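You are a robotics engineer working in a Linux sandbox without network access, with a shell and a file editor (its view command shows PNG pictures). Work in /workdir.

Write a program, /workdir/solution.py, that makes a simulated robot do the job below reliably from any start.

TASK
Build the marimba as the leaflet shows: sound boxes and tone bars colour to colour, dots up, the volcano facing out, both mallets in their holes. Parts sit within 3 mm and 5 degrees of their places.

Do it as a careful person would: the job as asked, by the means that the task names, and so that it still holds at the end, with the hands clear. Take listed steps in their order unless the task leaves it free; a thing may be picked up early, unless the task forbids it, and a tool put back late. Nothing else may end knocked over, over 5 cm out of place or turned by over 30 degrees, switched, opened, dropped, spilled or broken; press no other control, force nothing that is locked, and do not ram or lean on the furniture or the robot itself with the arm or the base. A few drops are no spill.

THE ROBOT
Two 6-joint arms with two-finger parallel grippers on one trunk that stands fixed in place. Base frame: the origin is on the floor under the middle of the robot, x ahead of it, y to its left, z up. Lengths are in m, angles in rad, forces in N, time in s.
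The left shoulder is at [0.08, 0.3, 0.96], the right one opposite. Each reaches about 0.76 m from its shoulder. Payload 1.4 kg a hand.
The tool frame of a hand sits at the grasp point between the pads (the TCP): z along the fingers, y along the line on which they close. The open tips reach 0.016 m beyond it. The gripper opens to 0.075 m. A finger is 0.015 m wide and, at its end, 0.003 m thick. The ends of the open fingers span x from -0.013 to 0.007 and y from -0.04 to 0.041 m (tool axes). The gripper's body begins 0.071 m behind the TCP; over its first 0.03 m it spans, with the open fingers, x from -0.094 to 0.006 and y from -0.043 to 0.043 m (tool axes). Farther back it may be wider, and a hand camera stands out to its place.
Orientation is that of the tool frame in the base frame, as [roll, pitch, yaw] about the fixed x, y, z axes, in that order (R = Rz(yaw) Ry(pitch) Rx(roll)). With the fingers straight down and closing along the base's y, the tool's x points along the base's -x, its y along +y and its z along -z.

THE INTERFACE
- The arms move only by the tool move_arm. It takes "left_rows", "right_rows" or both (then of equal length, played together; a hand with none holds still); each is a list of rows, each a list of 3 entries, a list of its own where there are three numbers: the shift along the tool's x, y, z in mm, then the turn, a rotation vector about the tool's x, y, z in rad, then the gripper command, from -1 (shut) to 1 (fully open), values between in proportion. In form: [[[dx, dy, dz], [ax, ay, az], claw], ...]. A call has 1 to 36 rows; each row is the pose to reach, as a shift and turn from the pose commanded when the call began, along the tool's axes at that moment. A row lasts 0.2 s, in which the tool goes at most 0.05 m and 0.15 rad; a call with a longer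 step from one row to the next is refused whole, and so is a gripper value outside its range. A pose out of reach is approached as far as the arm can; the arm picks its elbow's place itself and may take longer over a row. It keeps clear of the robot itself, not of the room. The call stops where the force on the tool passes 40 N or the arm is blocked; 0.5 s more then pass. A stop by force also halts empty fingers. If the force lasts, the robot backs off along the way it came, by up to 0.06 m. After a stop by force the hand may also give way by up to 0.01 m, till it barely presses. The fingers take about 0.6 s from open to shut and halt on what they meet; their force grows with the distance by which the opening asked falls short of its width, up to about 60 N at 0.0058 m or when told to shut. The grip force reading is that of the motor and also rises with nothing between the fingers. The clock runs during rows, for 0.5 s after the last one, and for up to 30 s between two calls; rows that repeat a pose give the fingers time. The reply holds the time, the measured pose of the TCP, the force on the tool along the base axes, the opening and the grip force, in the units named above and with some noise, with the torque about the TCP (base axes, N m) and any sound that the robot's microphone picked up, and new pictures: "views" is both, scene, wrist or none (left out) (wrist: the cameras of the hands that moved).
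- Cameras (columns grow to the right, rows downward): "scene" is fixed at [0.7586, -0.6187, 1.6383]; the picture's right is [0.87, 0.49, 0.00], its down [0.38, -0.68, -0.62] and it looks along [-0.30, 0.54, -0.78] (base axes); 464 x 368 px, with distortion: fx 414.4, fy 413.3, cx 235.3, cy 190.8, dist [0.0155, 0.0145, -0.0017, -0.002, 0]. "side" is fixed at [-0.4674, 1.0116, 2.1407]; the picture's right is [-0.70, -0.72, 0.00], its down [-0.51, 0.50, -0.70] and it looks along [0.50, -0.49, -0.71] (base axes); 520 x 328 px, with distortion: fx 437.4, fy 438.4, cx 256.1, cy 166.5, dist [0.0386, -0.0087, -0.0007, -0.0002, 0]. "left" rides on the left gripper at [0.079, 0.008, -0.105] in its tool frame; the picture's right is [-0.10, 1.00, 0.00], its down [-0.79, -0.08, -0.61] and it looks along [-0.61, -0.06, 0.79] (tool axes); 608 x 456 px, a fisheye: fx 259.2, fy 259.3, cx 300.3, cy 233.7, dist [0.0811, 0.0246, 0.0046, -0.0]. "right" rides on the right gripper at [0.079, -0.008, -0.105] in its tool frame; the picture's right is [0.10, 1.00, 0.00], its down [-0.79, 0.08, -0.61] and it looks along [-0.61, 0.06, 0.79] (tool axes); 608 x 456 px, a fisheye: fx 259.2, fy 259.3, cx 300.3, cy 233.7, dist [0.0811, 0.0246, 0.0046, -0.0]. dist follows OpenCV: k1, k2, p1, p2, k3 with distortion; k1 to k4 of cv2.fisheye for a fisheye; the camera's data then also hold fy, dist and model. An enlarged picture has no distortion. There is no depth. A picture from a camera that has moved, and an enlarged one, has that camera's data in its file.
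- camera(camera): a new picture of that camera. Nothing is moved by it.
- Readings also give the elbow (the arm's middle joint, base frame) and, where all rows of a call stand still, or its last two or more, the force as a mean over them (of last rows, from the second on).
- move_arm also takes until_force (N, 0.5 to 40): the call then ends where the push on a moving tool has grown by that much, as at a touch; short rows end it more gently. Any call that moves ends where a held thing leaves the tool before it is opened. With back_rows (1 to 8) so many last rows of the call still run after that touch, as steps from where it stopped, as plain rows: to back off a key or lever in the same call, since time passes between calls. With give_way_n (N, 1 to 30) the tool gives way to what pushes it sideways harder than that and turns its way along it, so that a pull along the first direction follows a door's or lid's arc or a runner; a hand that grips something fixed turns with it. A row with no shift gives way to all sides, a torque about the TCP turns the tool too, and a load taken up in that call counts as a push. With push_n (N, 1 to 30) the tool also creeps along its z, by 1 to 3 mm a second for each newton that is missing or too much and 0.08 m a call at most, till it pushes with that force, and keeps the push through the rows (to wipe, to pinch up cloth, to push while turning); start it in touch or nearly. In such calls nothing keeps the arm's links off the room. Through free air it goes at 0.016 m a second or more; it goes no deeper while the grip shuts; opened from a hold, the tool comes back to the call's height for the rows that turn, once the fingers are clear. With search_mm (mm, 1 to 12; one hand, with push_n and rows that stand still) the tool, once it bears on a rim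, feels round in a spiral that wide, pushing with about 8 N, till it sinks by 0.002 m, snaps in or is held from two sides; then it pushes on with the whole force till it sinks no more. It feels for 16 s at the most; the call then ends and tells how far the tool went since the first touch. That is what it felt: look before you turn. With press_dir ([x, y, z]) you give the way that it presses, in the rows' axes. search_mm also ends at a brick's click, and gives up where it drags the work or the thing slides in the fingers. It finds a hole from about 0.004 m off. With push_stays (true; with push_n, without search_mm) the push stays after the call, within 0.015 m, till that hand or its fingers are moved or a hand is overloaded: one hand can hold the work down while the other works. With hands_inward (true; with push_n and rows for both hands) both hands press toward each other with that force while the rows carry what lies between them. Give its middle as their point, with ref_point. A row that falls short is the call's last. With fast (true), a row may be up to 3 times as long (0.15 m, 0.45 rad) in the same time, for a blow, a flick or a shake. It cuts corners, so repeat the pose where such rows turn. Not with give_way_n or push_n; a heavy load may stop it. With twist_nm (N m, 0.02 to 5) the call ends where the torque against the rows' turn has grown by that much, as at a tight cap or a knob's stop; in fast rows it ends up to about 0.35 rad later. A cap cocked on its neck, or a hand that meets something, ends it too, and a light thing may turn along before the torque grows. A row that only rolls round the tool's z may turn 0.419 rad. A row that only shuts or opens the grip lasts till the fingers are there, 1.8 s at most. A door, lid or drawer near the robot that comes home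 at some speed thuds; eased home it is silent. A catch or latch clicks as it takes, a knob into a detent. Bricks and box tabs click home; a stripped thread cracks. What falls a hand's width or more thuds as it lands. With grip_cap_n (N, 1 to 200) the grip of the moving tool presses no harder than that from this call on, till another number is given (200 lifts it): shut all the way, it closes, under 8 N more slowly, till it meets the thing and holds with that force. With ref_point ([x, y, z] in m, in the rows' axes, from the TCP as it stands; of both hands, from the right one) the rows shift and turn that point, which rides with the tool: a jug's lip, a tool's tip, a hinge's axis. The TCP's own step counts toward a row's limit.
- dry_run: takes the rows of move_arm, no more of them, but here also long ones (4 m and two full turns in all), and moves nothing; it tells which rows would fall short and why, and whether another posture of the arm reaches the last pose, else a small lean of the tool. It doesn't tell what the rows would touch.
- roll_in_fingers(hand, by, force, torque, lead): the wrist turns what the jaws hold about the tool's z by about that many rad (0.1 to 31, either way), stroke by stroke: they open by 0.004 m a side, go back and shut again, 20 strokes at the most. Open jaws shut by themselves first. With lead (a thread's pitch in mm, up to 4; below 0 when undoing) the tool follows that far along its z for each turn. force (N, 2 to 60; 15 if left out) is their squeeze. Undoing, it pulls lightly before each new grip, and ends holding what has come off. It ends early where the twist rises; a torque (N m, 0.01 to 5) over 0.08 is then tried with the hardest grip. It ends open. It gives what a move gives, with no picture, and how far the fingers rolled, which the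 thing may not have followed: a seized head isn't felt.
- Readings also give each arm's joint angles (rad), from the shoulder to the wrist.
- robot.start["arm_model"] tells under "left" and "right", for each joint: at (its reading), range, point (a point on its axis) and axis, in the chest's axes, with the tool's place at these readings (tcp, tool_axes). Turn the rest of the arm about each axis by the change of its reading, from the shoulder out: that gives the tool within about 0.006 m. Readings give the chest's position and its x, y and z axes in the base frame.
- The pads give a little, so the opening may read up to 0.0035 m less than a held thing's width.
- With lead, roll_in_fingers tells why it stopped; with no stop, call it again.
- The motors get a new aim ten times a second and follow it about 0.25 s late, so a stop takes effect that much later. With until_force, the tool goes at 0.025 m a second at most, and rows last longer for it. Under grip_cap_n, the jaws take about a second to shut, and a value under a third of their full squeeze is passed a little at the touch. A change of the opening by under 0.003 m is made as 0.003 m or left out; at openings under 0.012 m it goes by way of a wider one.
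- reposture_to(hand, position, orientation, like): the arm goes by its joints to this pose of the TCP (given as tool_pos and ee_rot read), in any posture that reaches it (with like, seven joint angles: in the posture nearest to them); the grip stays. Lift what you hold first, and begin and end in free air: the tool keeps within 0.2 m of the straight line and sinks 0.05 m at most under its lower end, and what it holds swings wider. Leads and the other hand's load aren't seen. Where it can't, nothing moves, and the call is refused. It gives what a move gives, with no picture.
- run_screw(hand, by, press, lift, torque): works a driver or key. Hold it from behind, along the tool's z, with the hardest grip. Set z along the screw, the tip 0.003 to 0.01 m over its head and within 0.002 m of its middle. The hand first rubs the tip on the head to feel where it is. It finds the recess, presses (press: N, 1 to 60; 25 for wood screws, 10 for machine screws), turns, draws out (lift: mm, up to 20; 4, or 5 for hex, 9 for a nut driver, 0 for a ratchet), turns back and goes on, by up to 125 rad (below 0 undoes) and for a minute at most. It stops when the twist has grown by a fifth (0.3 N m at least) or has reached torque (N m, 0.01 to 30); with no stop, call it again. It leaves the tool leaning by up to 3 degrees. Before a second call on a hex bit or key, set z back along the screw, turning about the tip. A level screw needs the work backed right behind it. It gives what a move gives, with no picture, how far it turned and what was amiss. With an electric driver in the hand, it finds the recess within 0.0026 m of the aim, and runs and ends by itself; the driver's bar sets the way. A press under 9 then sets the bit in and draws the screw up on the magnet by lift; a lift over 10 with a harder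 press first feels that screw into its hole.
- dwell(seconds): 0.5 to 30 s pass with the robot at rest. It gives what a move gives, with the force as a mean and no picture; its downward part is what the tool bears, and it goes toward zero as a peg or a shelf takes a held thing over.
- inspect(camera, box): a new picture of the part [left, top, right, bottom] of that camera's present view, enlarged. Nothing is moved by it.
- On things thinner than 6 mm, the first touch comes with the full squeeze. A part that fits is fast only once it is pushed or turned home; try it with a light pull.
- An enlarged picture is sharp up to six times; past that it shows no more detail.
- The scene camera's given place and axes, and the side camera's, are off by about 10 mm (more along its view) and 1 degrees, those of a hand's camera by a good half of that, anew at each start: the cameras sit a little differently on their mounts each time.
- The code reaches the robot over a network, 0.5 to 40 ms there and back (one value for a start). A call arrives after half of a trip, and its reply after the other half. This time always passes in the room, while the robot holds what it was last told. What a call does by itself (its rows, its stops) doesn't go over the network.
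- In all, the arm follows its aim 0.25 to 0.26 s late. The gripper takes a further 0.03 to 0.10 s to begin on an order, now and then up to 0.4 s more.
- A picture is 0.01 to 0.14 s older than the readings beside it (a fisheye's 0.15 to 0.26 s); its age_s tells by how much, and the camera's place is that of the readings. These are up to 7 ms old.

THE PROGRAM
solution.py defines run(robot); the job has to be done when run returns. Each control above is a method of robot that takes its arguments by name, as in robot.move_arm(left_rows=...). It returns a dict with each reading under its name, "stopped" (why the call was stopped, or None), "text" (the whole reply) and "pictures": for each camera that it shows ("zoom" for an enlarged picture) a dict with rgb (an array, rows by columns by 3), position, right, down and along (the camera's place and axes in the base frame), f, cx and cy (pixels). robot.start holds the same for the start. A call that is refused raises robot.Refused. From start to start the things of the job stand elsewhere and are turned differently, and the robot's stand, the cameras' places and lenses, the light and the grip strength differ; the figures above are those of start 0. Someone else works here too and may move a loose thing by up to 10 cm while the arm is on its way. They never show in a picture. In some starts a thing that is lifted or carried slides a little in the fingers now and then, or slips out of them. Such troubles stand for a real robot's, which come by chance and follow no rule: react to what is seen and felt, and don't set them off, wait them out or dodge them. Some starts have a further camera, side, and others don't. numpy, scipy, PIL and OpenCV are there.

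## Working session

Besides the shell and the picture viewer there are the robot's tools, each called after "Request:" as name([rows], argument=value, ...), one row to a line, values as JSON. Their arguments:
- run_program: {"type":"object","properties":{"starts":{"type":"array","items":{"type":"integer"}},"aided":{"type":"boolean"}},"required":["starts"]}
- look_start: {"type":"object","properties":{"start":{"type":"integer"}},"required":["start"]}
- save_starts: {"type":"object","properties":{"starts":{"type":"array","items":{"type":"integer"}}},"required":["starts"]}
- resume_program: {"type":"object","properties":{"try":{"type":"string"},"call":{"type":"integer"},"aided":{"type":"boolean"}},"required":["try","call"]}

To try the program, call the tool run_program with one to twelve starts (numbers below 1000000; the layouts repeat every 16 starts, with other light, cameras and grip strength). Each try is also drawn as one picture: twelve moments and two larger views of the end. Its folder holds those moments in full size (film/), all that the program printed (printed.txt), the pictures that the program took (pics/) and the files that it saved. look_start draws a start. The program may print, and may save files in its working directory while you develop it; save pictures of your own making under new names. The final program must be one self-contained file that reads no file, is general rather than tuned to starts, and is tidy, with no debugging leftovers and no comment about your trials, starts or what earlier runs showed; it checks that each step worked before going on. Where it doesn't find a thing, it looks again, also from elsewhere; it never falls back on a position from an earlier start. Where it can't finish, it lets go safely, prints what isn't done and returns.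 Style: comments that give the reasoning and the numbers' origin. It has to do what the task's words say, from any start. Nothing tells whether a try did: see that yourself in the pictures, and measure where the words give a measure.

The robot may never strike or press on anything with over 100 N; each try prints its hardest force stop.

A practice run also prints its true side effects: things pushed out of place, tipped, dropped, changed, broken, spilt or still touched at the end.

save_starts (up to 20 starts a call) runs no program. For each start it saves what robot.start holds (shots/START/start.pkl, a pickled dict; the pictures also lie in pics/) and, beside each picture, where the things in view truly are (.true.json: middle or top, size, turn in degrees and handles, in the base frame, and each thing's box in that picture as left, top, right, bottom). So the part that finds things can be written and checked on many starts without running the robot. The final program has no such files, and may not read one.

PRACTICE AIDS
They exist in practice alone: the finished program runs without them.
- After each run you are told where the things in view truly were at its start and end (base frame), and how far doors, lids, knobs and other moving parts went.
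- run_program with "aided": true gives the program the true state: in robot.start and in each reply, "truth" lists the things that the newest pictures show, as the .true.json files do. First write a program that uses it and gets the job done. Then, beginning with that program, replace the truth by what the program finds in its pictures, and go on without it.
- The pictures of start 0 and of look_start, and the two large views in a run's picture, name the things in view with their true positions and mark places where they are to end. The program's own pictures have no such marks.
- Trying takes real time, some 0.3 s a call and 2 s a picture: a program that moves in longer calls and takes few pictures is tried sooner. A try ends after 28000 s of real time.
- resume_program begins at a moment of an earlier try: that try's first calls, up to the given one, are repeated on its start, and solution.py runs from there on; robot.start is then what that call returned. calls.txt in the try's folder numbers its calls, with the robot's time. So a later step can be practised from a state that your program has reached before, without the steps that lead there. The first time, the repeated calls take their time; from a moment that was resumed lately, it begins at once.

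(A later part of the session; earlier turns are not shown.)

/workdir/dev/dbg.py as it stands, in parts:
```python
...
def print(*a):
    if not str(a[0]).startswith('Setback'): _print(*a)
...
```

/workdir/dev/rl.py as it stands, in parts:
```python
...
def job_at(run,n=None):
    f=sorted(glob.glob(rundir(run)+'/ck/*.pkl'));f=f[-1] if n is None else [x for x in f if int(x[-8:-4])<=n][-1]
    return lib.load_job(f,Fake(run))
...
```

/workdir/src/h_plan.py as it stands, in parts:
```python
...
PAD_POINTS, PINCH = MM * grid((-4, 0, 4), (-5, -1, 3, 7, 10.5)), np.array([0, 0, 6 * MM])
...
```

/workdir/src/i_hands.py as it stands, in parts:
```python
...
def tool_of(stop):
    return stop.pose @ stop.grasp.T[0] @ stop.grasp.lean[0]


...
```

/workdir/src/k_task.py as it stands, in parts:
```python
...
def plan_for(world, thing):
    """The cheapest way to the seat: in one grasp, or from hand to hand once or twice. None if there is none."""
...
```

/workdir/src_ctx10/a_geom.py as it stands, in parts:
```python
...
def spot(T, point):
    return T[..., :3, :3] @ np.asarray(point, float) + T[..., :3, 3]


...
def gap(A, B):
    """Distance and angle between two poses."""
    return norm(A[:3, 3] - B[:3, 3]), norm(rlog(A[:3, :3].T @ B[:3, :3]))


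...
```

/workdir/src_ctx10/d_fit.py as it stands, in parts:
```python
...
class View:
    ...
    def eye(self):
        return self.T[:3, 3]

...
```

```bash
cd /workdir; export OMP_NUM_THREADS=1; python dev/rl.py 020_start33 210 217 H380; ls runs/020_start33/film; sed -n 1,330p src/h_plan.py
```

```text
00_0s.png
01_30s.png
02_63s.png
03_142s.png
04_187s.png
05_235s.png
06_298s.png
07_386s.png
08_489s.png
09_676s.png
10_838s.png
11_1006s.png
# ======================================================================================
# Planning: how to hold a part, how to get in and out with it, and how to get from here to there
# ======================================================================================

# The room that each block of a link is given even in the tightest place (fingers from tip to root,
# hand, wrist, forearm, upper arm), and what is asked for on top of that on the way between places.
PADS = MM * np.array([1, 0.5, 0.5, 2] * 2 + [5, 7, 7, 7, 7, 7] + [10] * 3 + [15] * 3)
HAND_BLOCKS = 14
ROOMY, TRANSIT_ROOM = 5 * MM, 16 * MM
SELF_PAD = 7 * MM       # rows fall short up to 5 mm off the trunk, and aims lie a little beyond their goals
# Points of a finger's pad, as x and z of the tool, and the one by which a grasp is aimed.
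PAD_POINTS, PINCH = MM * grid((-4, 0, 4), (-5, -1, 3, 7, 10.5)), np.array([0, 0, 6 * MM])
# About how far (m) the hand moves for a radian of each joint.
LEVERS = np.array([0.45, 0.5, 0.4, 0.25, 0.2, 0.12])
WAY_STEPS = np.arange(0, 0.17, 0.005)

# A way leads out of a tight place, whose last stretch is `narrow` long. A stop is the hand round a part.
Way = collections.namedtuple("Way", "direction length narrow cost")
Stop = collections.namedtuple("Stop", "arm pose grasp opening room empty_way loaded_way cost")


def hand_blocks(tool, opening):
    return np.concatenate([blocks_at(link.blocks, T) for link, T in zip(LINKS, hand_poses(tool, opening))], -3)


def arm_blocks(arm, q, opening):
    base = arm.base(arm.errors)
    return np.concatenate([blocks_at(link.blocks, base @ T)
                           for link, T in zip(LINKS, link_poses(arm.side, q, opening))], -3)


def solid(things):
    """The blocks of some things. The table is left out: heights tell that more cheaply."""
    return np.concatenate([blocks_at(thing.shape.blocks, thing.T) for thing in things if thing.shape is not TABLE])


def distance(thing, other, enough):
    return clearance(solid([thing])[None], solid([other]), enough)[0]


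def strain(q, margin):
    """A price for postures near a joint's end or with the elbow nearly straight, where aims are less exact."""
    return 0.6 * np.clip(1 - margin / 0.15, 0, 1) ** 2 + 1.8 * np.clip(1 - (q[..., 2] - LOWEST[2]) / 0.5, 0, 1) ** 2


def tightness(room):
    return 2 * (1 - np.clip(room / ROOMY, 0, 1)) ** 2


def traits(tools):
    """Numbers in which poses of the tool that work much alike lie within 1 of each other."""
    return np.concatenate([spot(tools, PINCH) / 0.012, tools[..., :3, 1] / 0.5, tools[..., :3, 2] / 0.3], -1)


def assorted(tools, costs, count):
    """The index of some poses: the cheapest, then again and again the cheapest of those unlike the chosen."""
    marks, costs, chosen = traits(tools), np.array(costs, float), []
    while len(chosen) < min(count, len(costs)) and np.isfinite(costs.min()):
        chosen.append(costs.argmin())
        unlike = norm(marks - marks[chosen[-1]])
        costs += np.where(unlike < 0.7, np.inf, np.exp(-unlike ** 2 / 6))
    return np.array(chosen, int)


class Grasps:
    """Ways to pinch a part: the tool's pose T in the part's axes, the width and a cost. Of each, `lean`
    is how the tool stands off that pose while the jaws close; the part then turns into line."""

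    def __init__(self, T, width, cost, number=None, lean=None):
        self.T, self.width, self.cost = np.asarray(T), np.asarray(width), np.asarray(cost)
        self.number = np.arange(len(T)) if number is None else number
        self.lean = np.broadcast_to(np.eye(4), self.T.shape) if lean is None else lean

    def __len__(self):
        return len(self.T)

    def __getitem__(self, chosen):
        return Grasps(*(column[chosen] for column in (self.T, self.width, self.cost, self.number, self.lean)))

    def leaning(self, angles):
        """The same grasps, each also rolled about one fingertip, so that the other finger goes deeper."""
        more, angles = self[np.tile(np.arange(len(self)), len(angles))], np.repeat(angles, len(self))
        tip = np.c_[np.zeros(len(more)), -np.sign(angles) * more.width / 2, np.full(len(more), FINGER_TIP * MM)]
        more.lean, more.cost = shift(tip) @ pose(rx(angles)) @ shift(-tip), more.cost + 0.4 * (angles != 0) + 4 * np.abs(angles)
        return more


def pinches_across(block, axis):
    """Tool poses that close along an axis of a block, and the share of the pads that bears in each."""
    low, high, others = block.min(0), block.max(0), [(axis + 1) % 3, (axis + 2) % 3]
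    spans = [np.linspace(low[k] + 2 * MM, high[k] - 2 * MM, int(np.clip((high[k] - low[k]) / 0.008, 3, 9)) | 1)
             if k != axis and high[k] - low[k] > 0.009 else [(low[k] + high[k]) / 2] for k in range(3)]
    closing = np.eye(3)[:, [others[1], axis, others[0]]] @ rz(np.array([0, np.pi]))
    R = (closing[:, None] @ ry(np.arange(0, 360, 10) * DEG)).reshape(-1, 3, 3)
    T = (pose(R, grid(*spans)[:, None]) @ shift(-PINCH)).reshape(-1, 4, 4)
    pad = carry(T, np.insert(PAD_POINTS, 1, 0, 1))[..., others]
    bearing = ((pad > low[others] - 0.01 * MM) & (pad < high[others] + 0.01 * MM)).all(-1).mean(-1)
    return T[bearing > 0.35], np.full((bearing > 0.35).sum(), high[axis] - low[axis]), bearing[bearing > 0.35]


@functools.cache
def grasps_of(shape):
    """The cost grows as less of the pads bears and as the lever to the part's middle grows."""
    found = [pinches_across(block, axis) for block in shape.blocks[:2] for axis in range(3)
             if np.ptp(block[:, axis]) < 0.05 and (axis < 2 or len(shape.blocks) == 1)]
    T, width, bearing = (np.concatenate(column) for column in zip(*found))
    fits = clearance(hand_blocks(T, width + MM), shape.blocks, MM, np.where(PADS > 2 * MM, PADS, 0)[:HAND_BLOCKS]) > 0
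    T, width, bearing = T[fits], width[fits], bearing[fits]
    if shape is MALLET:
        T = (pose(rz(np.arange(0, 90, 30) * DEG))[:, None] @ T).reshape(-1, 4, 4)
        width, bearing = np.tile(width, 3), np.tile(bearing, 3)
    return Grasps(T, width, 2 * (1 - bearing) ** 2 + (norm(spot(T, PINCH) - shape.middle) / 0.1) ** 2)


class Space:
    """What an arm has to keep clear of. A load is a shape and its pose in the tool's frame."""

    def __init__(self, arm, things, edge):
        self.arm, self.fixed, self.edge = arm, solid(things), edge

    def room(self, q, opening, enough=TRANSIT_ROOM, also=None, force=(0, 0, 0)):
        """The room beyond its pads that the arm has in some postures. Fingertips may go right down to the table."""
        blocks = arm_blocks(self.arm, q, opening)
        heights = blocks[..., 2].min(-1) - TABLE_TOP
        room = np.where(PADS < 2 * MM, np.minimum(4 * heights, heights + 4 * MM), heights - PADS).min(-1)
        fixed = self.fixed if also is None else np.concatenate([self.fixed, also])
        room[room > 0] = np.minimum(room[room > 0], clearance(blocks[room > 0], fixed, enough, PADS))
        near = (room > 0) & (blocks[:, :HAND_BLOCKS, :, 0].min((1, 2)) < TRUNK.high[0] + 0.05)
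        if near.any():
            # The robot shuns its own trunk by the motors' aims, so those must be clear too.
            aims = q[near] - self.arm.errors[ZERO] + self.arm.bracing(q[near], force)
            hand = hand_blocks(chain(self.arm.side, aims)[2], np.broadcast_to(opening, len(q))[near])
            room[near] = np.minimum(room[near], clearance(hand, TRUNK.blocks, enough, SELF_PAD))
        return np.minimum(room, enough)

    def brink(self, centres):
        """For parts with these middles, from 0 to 1, how easily a clumsy finger would push them off the table."""
        return np.clip((self.edge + 0.05 - centres[..., 0]) / 0.03, 0, 1) * (centres[..., 2] < LYING)

    def load_room(self, q, load, chosen=slice(None)):
        blocks = blocks_at(load[0].blocks, self.arm.tool_at(q) @ load[1])
        return np.minimum(clearance(blocks, self.fixed[chosen], TRANSIT_ROOM), blocks[..., 2].min((1, 2)) - TABLE_TOP)

    def way_out(self, tool, opening, load=None, also=None):
        """The best straight way from a tight place into the open, if there is one.
        Blocks that the load sits deep in are a socket, and out of a socket the only way is up."""
        back, inward = -tool[:3, 2], unit((0.06 - tool[0, 3], -0.3 * self.arm.side - tool[1, 3], 0))
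        directions, socket = [back, unit(back + UP), UP, unit(back + inward / 2)], np.zeros(len(self.fixed), bool)
        if load:
            own = blocks_at(load[0].blocks, tool @ load[1])
            socket = clearance(self.fixed[:, None], own, MM) < -4 * MM
            slants = [unit(UP + rz(turn) @ inward * 0.7) for turn in np.array([0, 1, -1, 2]) * np.pi / 2]
            directions = [UP] if socket.any() else [UP, unit(back + UP), back, *slants]
        best = None
        for rank, direction in enumerate(directions):
            q, margin = self.arm.solve(shift(np.outer(WAY_STEPS, direction)) @ tool)
            q = q[:leading(margin > 0)]
            if len(q) < 3:
                continue
            room = self.room(q, opening, also=also)
            passable, squeeze = room > min(room[0], ROOMY) * 0.7 - 0.3 * MM, 0
            if load:
                beside = self.load_room(q, load, ~socket)
                passable &= beside > min(beside[0], 0) - 1.5 * MM
                squeeze, room = max(-beside[2:].min(), 0), np.minimum(room, self.load_room(q, load))
            worth = (room - 0.04 * WAY_STEPS[:len(q)])[:max(leading(passable), 1)]
            end = int(worth.argmax())
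            cost = 0.1 * rank + (1 - room[end] / TRANSIT_ROOM) ** 2 + squeeze / (2 * MM)
            if end > 1 and room[end] > 3 * MM and (best is None or cost < best.cost):
                tight = end - leading(room[end:0:-1] > min(room[0], ROOMY) + 2 * MM)
                best = Way(direction, WAY_STEPS[end], WAY_STEPS[min(tight + 1, end)], cost)
            if best and best.cost < 0.1 * rank + 0.15:
                break
        return best


class Route:
    """A way for an arm between two postures. The room asked for grows from what the ends have.
    A load stays low and over the table, in case it slips."""

    def __init__(self, space, start, goal, opening, load):
        self.space, self.arm, self.opening, self.load = space, space.arm, opening, load
        self.ends, self.rng, self.wish = np.array([start, goal]), np.random.default_rng(0), 0.9 * TRANSIT_ROOM
        self.at_ends = self.room(self.ends) - 0.25 * np.abs(self.room(self.ends)) - MM

    def room(self, q):
        room = self.space.room(q, self.opening)
        return np.minimum(room, self.space.load_room(q, self.load)) if self.load else room

    def lack(self, q):
        asked = np.minimum((self.at_ends + 0.2 * norm((q[:, None] - self.ends) * LEVERS)).min(1), self.wish)
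        if not self.load:
            return asked - self.room(q)
        x, y, _ = spot(self.arm.tool_at(np.vstack([self.ends, q])) @ self.load[1], self.load[0].middle).T
        beyond = np.maximum(min(*x[:2] - 0.015, self.space.edge + 0.04) - x, np.abs(y) - max(*np.abs(y[:2]) + 0.03, 0.55))
        return np.maximum(asked - self.room(q), beyond[2:])

    @staticmethod
    def line(a, b):
        return np.linspace(a, b, int(norm((b - a) * LEVERS) / 0.008) + 2)

    def within_range(self, q):
        return np.clip(q, self.arm.lowest + 0.02, self.arm.highest - 0.02)

    def cloud(self, count):
        """Free postures above the straight line, and `count` more that are scattered about those."""
        shares = np.concatenate([np.repeat(np.linspace(0, 1, 5), 6), np.clip(self.rng.uniform(-0.2, 1.2, count), 0, 1)])
        rises = np.concatenate([np.tile([0.02, 0.05, 0.09, 0.13, 0.17, 0.22], 5), self.rng.uniform(0, 0.25, count)])
        below = self.arm.tool_at(self.ends[0] + np.outer(shares, self.ends[1] - self.ends[0]))
        nodes = self.arm.solve(shift(np.outer(rises, UP)) @ below)[0]
        nodes[30:] += self.rng.normal(0, 0.07, (count, 6)) * self.rng.random((count, 1)) / LEVERS
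        nodes = self.within_range(nodes)
        return nodes[self.lack(nodes) <= 0]

    def groped(self, tries):
        """The corners of some free way, if trees that are grown at random from both ends meet."""
        def grow(tree, target):
            branch = min(tree, key=lambda branch: norm((branch[-1] - target) * LEVERS))
            points = self.line(branch[-1], target)[1:]
            free = leading(self.lack(points) <= 0)
            tree += [branch + [points[free - 1]]] if free > 1 or free == len(points) else []
            return free == len(points)

        trees, hints = [[[end]] for end in self.ends], np.vstack([self.cloud(100), OUTLOOKS])
        for k in range(tries):
            own, other = trees[k % 2], trees[1 - k % 2]
            base = hints[self.rng.integers(len(hints))] if k % 6 < 2 else own[self.rng.integers(len(own))][-1]
            size = len(own)
            grow(own, self.within_range(base + self.rng.normal(0, 0.05, 6) / LEVERS))
            if len(own) > size and grow(other, own[-1][-1]):
                return trees[0][-1] + trees[1][-1][-2::-1]
        return None

    def shortest(self, between, sure=False):
        """The corners of the shortest way through some postures, or None; if `sure`, they make a free way
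        as they stand. A link is only tested once it is on the shortest way, and where it fails, all that pass near fail too."""
        nodes = np.vstack([self.ends[0], *between, self.ends[1]])
        heights, spans = self.arm.tool_at(nodes)[:, 2, 3] - TABLE_TOP, norm((nodes[:, None] - nodes) * LEVERS) + 1e-9
        lengths = (spans + 0.03) * (1 + bool(self.load) * (heights + heights[:, None]))
        free, barred = np.eye(len(nodes), k=1, dtype=bool) & sure, np.zeros(spans.shape, bool)
        for _ in range(100):
            before, path = dijkstra(np.where(barred & ~free, np.inf, lengths), indices=0, return_predecessors=True)[1], [len(nodes) - 1]
            while path[0] > 0:
                path.insert(0, before[path[0]])
            link = next((link for link in zip(path, path[1:]) if not free[link]), None) if path[0] == 0 else ()
            if not link:
                return nodes[path] if link is None else None
            points = self.line(*nodes[list(link)])
            lacking = self.lack(points)
            free[link], barred[link] = lacking.max() <= 0, True
            if lacking.max() > 0:
                far = norm((nodes - points[lacking.argmax()]) * LEVERS)
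                ahead = (far[:, None] ** 2 - far ** 2 + spans ** 2) / (2 * spans)
                share = np.clip(ahead, 0, spans)
                barred |= far[:, None] ** 2 - share * (2 * ahead - share) < min(lacking.max() + 0.015, 0.7 * far[[0, -1]].min()) ** 2
        return nodes if sure else None

    def rows(self):
        corners = self.shortest(self.cloud(0))
        corners = self.shortest(self.cloud(100)) if corners is None else corners
        for self.wish, tries in ((self.wish, 200), (8 * MM, 300), (3 * MM, 500)):
            found = corners is None and self.groped(tries)
            if found:
                corners = self.shortest([q for a, b in zip(found, found[1:]) for q in ((a + b) / 2, b)][:-1], True)
        if corners is None:
            raise Setback(f"the {self.arm.name} arm has no clear way")
        return [q for a, b in zip(corners, corners[1:]) for q in paced(self.line(a, b), self.room)]


def paced(line, room):
    """Rows along a line of postures: shorter where there is little room, and toward the line's end,
    since the arm trails its aim and would cut the corner."""
    along = norm((line - line[0]) * LEVERS)
    longest = min(0.04, 0.12 * along[-1] / max(np.abs(line[-1] - line[0]).max(), 1e-6))
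    steps = np.minimum(np.clip(2.5 * room(line), 0.008, max(longest, 0.008)), 0.008 + 0.9 * (along[-1] - along))
    rows = np.append(0, np.cumsum(np.diff(along) / steps[1:]))
    shares = np.interp(np.linspace(0, rows[-1], int(rows[-1]) + 2)[1:], rows, np.linspace(0, 1, len(line)))
    return line[0] + np.outer(shares, line[-1] - line[0])


class Stops:
    """The ways in which an arm can have its fingers round a part that stands at one of some poses,
    cheapest first: the grasps, the part's poses, the openings to come and go with, and the costs."""

    def __init__(self, space, shape, poses, grasps, slacks, prices=0.0, lifts=True):
        self.space, self.shape, self.lifts, self.checked, arm = space, shape, lifts, {}, space.arm
        place, number = (index.ravel() for index in np.meshgrid(np.arange(len(poses)), np.arange(len(grasps))))
        tools = poses[place] @ (grasps.T @ grasps.lean)[number]
        down = np.nonzero(tools[:, 2, 2] < 0.1)[0]
        (q, q_up), margins = arm.solve(np.array([tools[down], shift(0.02 * UP) @ tools[down]]))
        good = margins.min(0) > 0.01
        place, grasps, q = place[down[good]], grasps[number[down[good]]], q[good]
        cost = (grasps.cost + np.broadcast_to(prices, len(poses))[place]
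                + strain(q, margins[0, good]) + 0.3 * strain(q_up[good], margins[1, good]))
        room, opening, widening = np.zeros(len(q)), np.zeros(len(q)), np.arange(len(q))
        for slack in slacks:
            wide = np.minimum(grasps.width[widening] + slack, FULL_OPENING)
            found = np.minimum(space.room(q[widening], wide, ROOMY), (wide - grasps.width[widening]) / 2 - MM)
            better = found > room[widening]
            widening = widening[better]
            room[widening], opening[widening] = found[better], wide[better]
        cost = cost + tightness(room) + 2.5 * space.brink(spot(poses, shape.middle))[place] * (1 - (opening - grasps.width) / 0.018)
        order = np.argsort(np.where(room > 0, cost, np.inf))[:(room > 0).sum()]
        self.grasps, self.place, self.opening = grasps[order], place[order], opening[order]
        self.poses, self.cost, self.room = poses[self.place], cost[order], room[order]

    def __len__(self):
        return len(self.cost)

    def __getitem__(self, k):
        """One of them with its ways, or None if the hand can't get in, or not out with the part."""
        if k not in self.checked:
            grasp, opening = self.grasps.T[k] @ self.grasps.lean[k], self.opening[k]
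            tool = self.poses[k] @ grasp
            loaded = self.space.way_out(tool, self.grasps.width[k], (self.shape, inv(grasp))) if self.lifts else Way(UP, 0, 0, 0)
            empty = loaded and self.space.way_out(tool, opening, also=blocks_at(self.shape.blocks, self.poses[k]))
            self.checked[k] = empty and Stop(self.space.arm, self.poses[k], self.grasps[[k]], opening, self.room[k],
                                             empty, loaded, self.cost[k] + empty.cost + loaded.cost)
        return self.checked[k]

    def some(self, count):
        """A few unlike each other, with their ways: neighbours tend to fail alike."""
        return [self[k] for k in assorted(self.poses @ self.grasps.T, self.cost, count) if self[k]]

    def best(self, count=25):
        return min(self.some(count), key=lambda stop: stop.cost, default=None)
```

View /workdir/v/s.png

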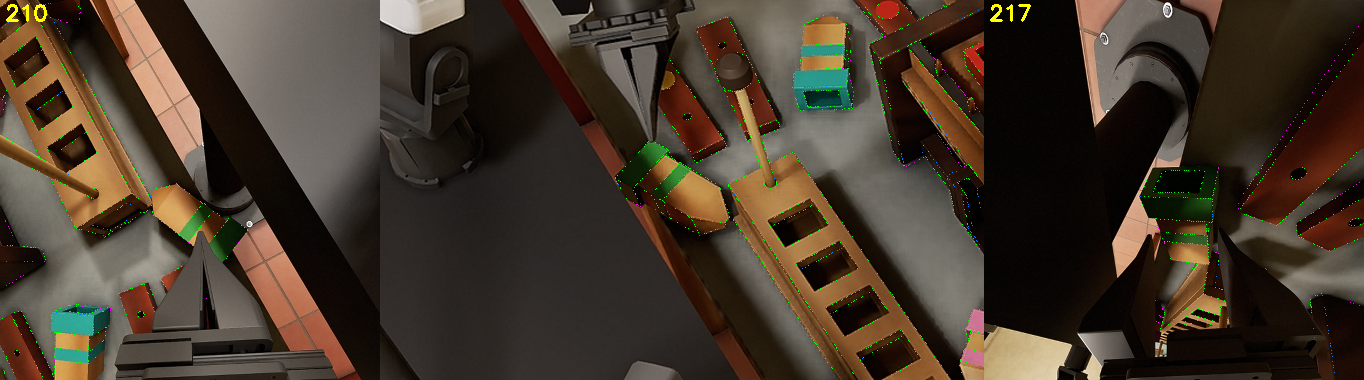

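```bash
cd /workdir; export OMP_NUM_THREADS=1; cat > dev/u3.py <<'E'
from rl import *
run,n,name=sys.argv[1],int(sys.argv[2]),sys.argv[3]
job=job_at(run,n);w=job.world;t=w[name]
p=plan_for(w,t);s=p.start
print('centre',t.centre*1000,'edge',w['table'].T[0,3],'cost',p.cost,s.cost,'grasp cost',s.grasp.cost,'room',s.room*1000,'width',s.grasp.width)
print('pinch in part',spot(s.grasp.T[0],PINCH)*1000,'z',s.grasp.T[0][:3,2],'y',s.grasp.T[0][:3,1],'lean',gap(np.eye(4),s.grasp.lean[0]))
print('blocks',[(b.min(0)*1000,b.max(0)*1000) for b in t.shape.blocks[:2]])
print('tool z',tool_of(s)[:3,2],'y',tool_of(s)[:3,1],'ways',s.empty_way,s.loaded_way)
print('part axes',t.T[:3,:3])
E
python dev/u3.py 020_start33 213 "green box"; python dev/u3.py 020_start44 60 "red box";  awk -F'[][ ]' '$2>=55 && $2<=70' runs/020_start44/log.txt | cut -c1-200;  awk -F'[][ ]' '$2>=690 && $2<=703 || $2>=884 && $2<=894' runs/020_start47/log.txt | cut -c1-200; grep -h "left the tool" runs/01[5-9]*/log.txt runs/020*/log.txt | wc -l
```

```text
centre [217.51 245.4  754.32] edge 0.18500000000000005 cost 6.470526000565227 3.8069763155868754 grasp cost [2.19] room 1.4921317342668772 width [0.04]
pinch in part [12.    0.    9.17] z [-0.94  0.   -0.34] y [0. 1. 0.] lean (np.float64(0.006565489137535384), np.float64(0.3))
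blocks [(array([-15. , -23. ,  29.5]), array([15. , 23. , 49.5])), (array([-14. , -18.4, -29.5]), array([14. , 18.4, 29.5]))]
tool z [-0.15 -0.4  -0.9 ] y [ 0.93  0.25 -0.26] ways Way(direction=array([0.15, 0.4 , 0.9 ]), length=np.float64(0.08), narrow=np.float64(0.015), cost=np.float64(0.0)) Way(direction=array([0.07, 0.21, 0.98]), length=np.float64(0.12), narrow=np.float64(0.01), cost=np.float64(0.1))
part axes [[-0.02  0.93 -0.36]
 [-0.01  0.36  0.93]
 [ 1.    0.02  0.  ]]
centre [ 253.34 -134.7   754.5 ] edge 0.2300000000000001 cost 2.8942325333163463 1.0028264658555273 grasp cost [0.26] room 4.776298068463802 width [0.05]
pinch in part [ 0.  0. 50.] z [-0.77  0.   -0.64] y [0. 1. 0.] lean (np.float64(0.0), np.float64(0.0))
blocks [(array([-15., -23.,  40.]), array([15., 23., 60.])), (array([-14. , -18.4, -40. ]), array([14. , 18.4, 40. ]))]
tool z [ 0.17 -0.61 -0.77] y [0.96 0.27 0.  ] ways Way(direction=array([-0.17,  0.61,  0.77]), length=np.float64(0.045), narrow=np.float64(0.035), cost=np.float64(0.0)) Way(direction=array([0., 0., 1.]), length=np.float64(0.065), narrow=np.float64(0.01), cost=np.float64(0.0))
part axes [[ 0.    0.96 -0.27]
 [-0.01  0.27  0.96]
 [ 1.    0.    0.01]]
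[56 t111 r293] look l 1 eye [0.6 0.9 0.3 3.  2.8 2.4] frame 0.72/158 1.1; redB 0.77/144 1.5 
[58 t114 r298] doubt rack 0.47/95 colour 2.74
[58 t114 r298] look l 1 eye [0.6 0.3 0.1 0.3 0.5 1.7] frame 0.72/78 0.4; rack 0.47/95 0.3; redB 0.78/157 0.6 
[61 t118 r306] dipped -0.5 26 18 19
[63 t120 r311] stepped [ 0.6  0.1 -0.2]
[64 t122 r313] stepped [ 1.4  0.4 -0.3]
[65 t123 r314] reached red box miss 1.1 room 5.0 open 64 off(tool) [ 1.   0.1 -0.3] q [1.01, 0.61, 2.13, -0.26, 1.39, -0.21]
[66 t124 r317] closed 45.2/46.0
[68 t128 r322] afresh left False
[68 t128 r322] SETBACK the left arm was stopped: stopped in row 7 (left hand): the held thing left the tool; the commanded pose is now the measured one
[691 t1138 r2473] look l 2 eye [ 0.1 -0.1 -0.4 -1.3 -0.4  1.4] frame 0.77/606 0.3; panel 0.83/122 0.7 
[691 t1138 r2473] put panel [ 0.3 -0.9  0.2] 0.2deg
[691 t1138 r2474] DO | redb L0.7
[693 t1145 r2480] doubt frame 0.39/56 colour 3.09
[693 t1145 r2480] doubt teal bar 0.29/146 colour 0.45
[693 t1145 r2480] look l 1 eye [-0.2 -0.2 -0.3 -1.9  1.5 -0.6] frame 0.39/56 0.0; rack 0.23/32 0.5; tealb 0.29/146 0.7; redb 0.94/222 0.7 
[695 t1147 r2483] doubt frame 0.40/50 colour 3.03
[695 t1147 r2483] doubt teal bar 0.34/104 colour 0.30
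[695 t1147 r2483] look l 1 eye [ 0.3  0.2  0.2 -0.2 -1.3  0.6] frame 0.40/50 0.1; tealb 0.34/104 0.4; redb 0.91/229 0.4 
[696 t1149 r2485] reached red bar miss 1.2 room 5.0 open 48 off(tool) [ 0.7  0.6 -0.6] q [-0.39, 0.88, 1.48, 0.78, 1.22, -1.55]
[697 t1150 r2486] closed 29.2/30.0
[699 t1151 r2490] doubt frame 0.51/54 colour 3.19
[699 t1151 r2490] doubt teal bar 0.34/111 colour 0.38
[699 t1151 r2490] look l 1 eye [-0.1  0.2 -0.3  0.5  0.8  0.6] frame 0.51/54 0.1; rack 0.13/26 0.3; tealb 0.34/111 0.5; redb 0.88/217 0.7 
[699 t1151 r2490] DO p0.1
[701 t1154 r2496] afresh left False
[702 t1156 r2497] SETBACK the left arm was stopped: stopped in row 5 (left hand): the held thing left the tool; the commanded pose is now the measured one
[884 t1453 r3059] look l 1 eye [-0.2 -0.  -0.1 -0.6  0.8 -0. ] tealb 0.93/205 0.6 
[887 t1457 r3065] reached teal bar miss 3.3 room 5.0 open 48 off(tool) [ 2.2  2.1 -0.7] q [-0.42, 0.54, 2.1, 0.37, 1.89, 1.13]
[888 t1458 r3067] closed 29.0/30.0
[890 t1460 r3071] look l 1 eye [0. 0. 0. 0. 0. 0.] tealb 0.93/206 0.5 
[890 t1460 r3071] DO p0.3
[892 t1463 r3075] afresh left False
[893 t1464 r3077] SETBACK the left arm was stopped: stopped in row 5 (left hand): the held thing left the tool; the commanded pose is now the measured one
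7
```

```bash
cd /workdir; export OMP_NUM_THREADS=1; awk -F'[][ ]' '$2>=560 && $2<=594' runs/020_start35/log.txt | cut -c1-200; python dev/rl.py 020_start35 572 578 588 H330
```

```text
[563 t871 r1886] look r 3 eye [-0.1  0.6  0.1  3.1  0.  -0.1] frame 0.76/924 0.1; purpleB 0.60/129 0.6 
[563 t871 r1886] lowered [ 0.1 -0.1  0.7] zmax 0.7
[568 t875 r1895] look r 3 eye [-0.  -0.1 -0.3  0.4  1.5 -1.4] frame 0.80/1007 0.3; purpleB 0.83/160 0.8 
[568 t875 r1895] put purple box [-0.7 -0.7  0.3] 0.8deg
[568 t875 r1896] DO | panel L4.0hh
[571 t887 r1913] look l 1 eye [-0.1  0.1 -0.1  0.   0.3  0.2] panel 0.82/109 0.4 
[574 t892 r1920] reached panel miss 1.7 room 5.0 open 20 off(tool) [ 0.1 -1.1  1.2] q [-0.31, 1.06, 0.93, 0.93, 1.85, 0.86]
[575 t892 r1922] closed 7.1/8.0
[577 t894 r1928] look l 1 eye [-0.3  0.1 -0.1  0.2  1.2  0.1] panel 0.89/92 0.7 
[577 t894 r1928] DO H
[579 t902 r1948] look l 1 eye [-0.3 -0.1 -0.2  0.9  1.  -0.6] frame 0.83/345 0.3; panel 0.90/96 0.2 
[581 t908 r1964] look r 1 eye [-0.1  0.2  0.1 -0.   1.3 -0.8] frame 0.34/43 0.1; panel 0.72/52 2.0 
[583 t912 r1971] reached panel miss 0.7 room 5.0 open 20 off(tool) [-0.2  0.6  0.2] q [0.63, 0.53, 2.07, -0.61, 0.54, -0.37]
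[584 t913 r1974] closed 7.1/8.0
[588 t921 r1995] doubt panel 0.32/54 colour -0.16
[588 t921 r1995] look r 1 eye [-0.1  0.2  0.1  0.1  0.6  0.2] frame 0.74/91 0.2; redB 0.25/36; panel 0.32/54 0.6 SUS {'panel'}
[588 t921 r1995] SETBACK the panel isn't where it should be
[591 t922 r2001] in hand panel 0.22076339259201586
[591 t922 r2001] SETBACK there is no room to lay the panel down
[594 t924 r2008] in hand panel 0.23099139958790438
[594 t924 r2008] SETBACK there is no room to lay the panel down
```

View /workdir/v/s.png

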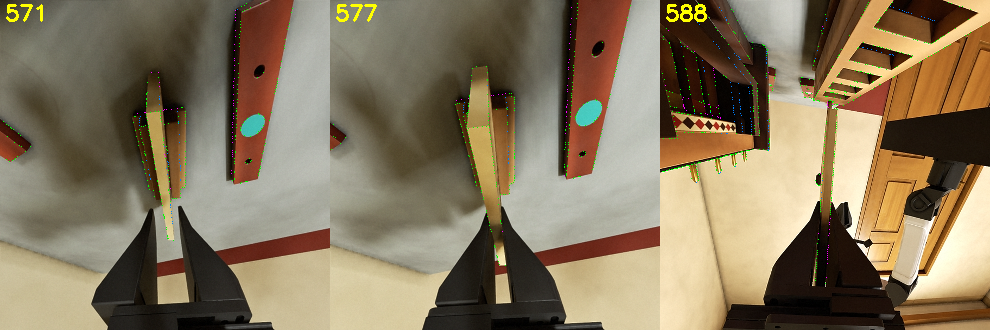

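```bash
cd /workdir; export OMP_NUM_THREADS=1; ls runs/020_start35/pics | tail -42 | grep png | head -8; sed -n 30,60p dev/rl.py; cat dev/rp.py; python - <<'E'
import cv2,glob,numpy as np
f=sorted(glob.glob('/workdir/runs/020_start35/pics/*zoom*.png'));print(f[-16:-12])
ims=[cv2.imread(x) for x in f[-16:-12]]+[cv2.imread('/workdir/runs/020_start35/film/'+sorted(__import__('os').listdir('/workdir/runs/020_start35/film'))[-1])]
cv2.imwrite('/workdir/v/s.png',np.hstack([cv2.resize(i,(int(i.shape[1]*380/i.shape[0]),380)) for i in ims[1:3]+ims[-1:]]))
E
```

```text
618_zoom.png
624_zoom.png
626_zoom.png
628_zoom.png
635_zoom.png
637_zoom.png
638_zoom.png
640_zoom.png
        n=min(looks_of(run),key=lambda k:abs(k-n));things,views=look_at(run,n);sc=list(things.values());so=[t for t in sc if t.name not in('table','trunk','leaflet') and (not names or t.name in names)];ims=[]
        for v in views:
            k=H/v.size[1];im=cv2.resize(v.raw[:,:,::-1],None,fx=k,fy=k,interpolation=cv2.INTER_AREA) if raw else overlay(v,so,sc,scale=k,spacing=4/k)
            ims.append(np.ascontiguousarray(im[:H]))
        cv2.putText(ims[0],str(n),(5,20),0,.7,(0,255,255),2);rows.append(np.hstack([np.pad(i,((0,H-len(i)),(0,0),(0,0))) for i in ims]))
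    W=max(1600,max(r.shape[1] for r in rows));lines=[[]]
    for r in rows:
        if sum(x.shape[1] for x in lines[-1])+r.shape[1]>W: lines.append([])
        lines[-1].append(r)
    lines=[np.hstack(l) for l in lines];W=max(l.shape[1] for l in lines)
    cv2.imwrite(out,np.vstack([np.pad(l,((0,0),(0,W-l.shape[1]),(0,0))) for l in lines]))
if __name__=='__main__':
    a=sys.argv[2:];show(sys.argv[1],[int(x) for x in a if x.isdigit()],raw='raw' in a,H=next((int(x[1:]) for x in a if x[0]=='H'),400))
"replay moves: RUN:a:b ..."
from rl import *
for arg in sys.argv[1:]:
    run,a,b=arg.split(':');a,b=int(a),int(b);job=job_at(run,b+4);w=job.world;M=pickle.load(open(rundir(run)+'/moves.pkl','rb'))
    n=max(k for k in looks_of(run) if k<=b);T=pickle.load(open(rundir(run)+f'/looks/{n:04d}.pkl','rb'))[0]
    for k,t in T.items():
        if k in w.things: w[k].T=t
    print('==',arg)
    for n,side,m0,a0,aims,m1,held,fn in M:
        if a<=n<=b:
            arm=w.arms['right' if side==1 else 'left'];q=m1+arm.give(m1,np.zeros(6),arm.errors);tool=arm.tool_at(q);op=float(os.environ.get('OP',45))*MM
            B=arm_blocks(arm,q[None],op)[0];near=[]
            for t in w.scene:
                if t.shape is TABLE: continue
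                d=clearance(B[:,None],solid([t]),.008)
                if d.min()<.005: near.append(f'{lib.short(t.name)}#{d.argmin()}:{d.min()*1000:.1f}')
            print(n,fn,len(aims),'tcp',tool[:3,3]*1000,'aim-read',np.round((aims[-1]-m1)*1000).astype(int),'low %.1f'%((B[...,2].min()-TABLE_TOP)*1000),*near)
    print('tool z',tool[:3,2],'y',tool[:3,1])
['/workdir/runs/020_start35/pics/637_zoom.png', '/workdir/runs/020_start35/pics/638_zoom.png', '/workdir/runs/020_start35/pics/640_zoom.png', '/workdir/runs/020_start35/pics/641_zoom.png']
```

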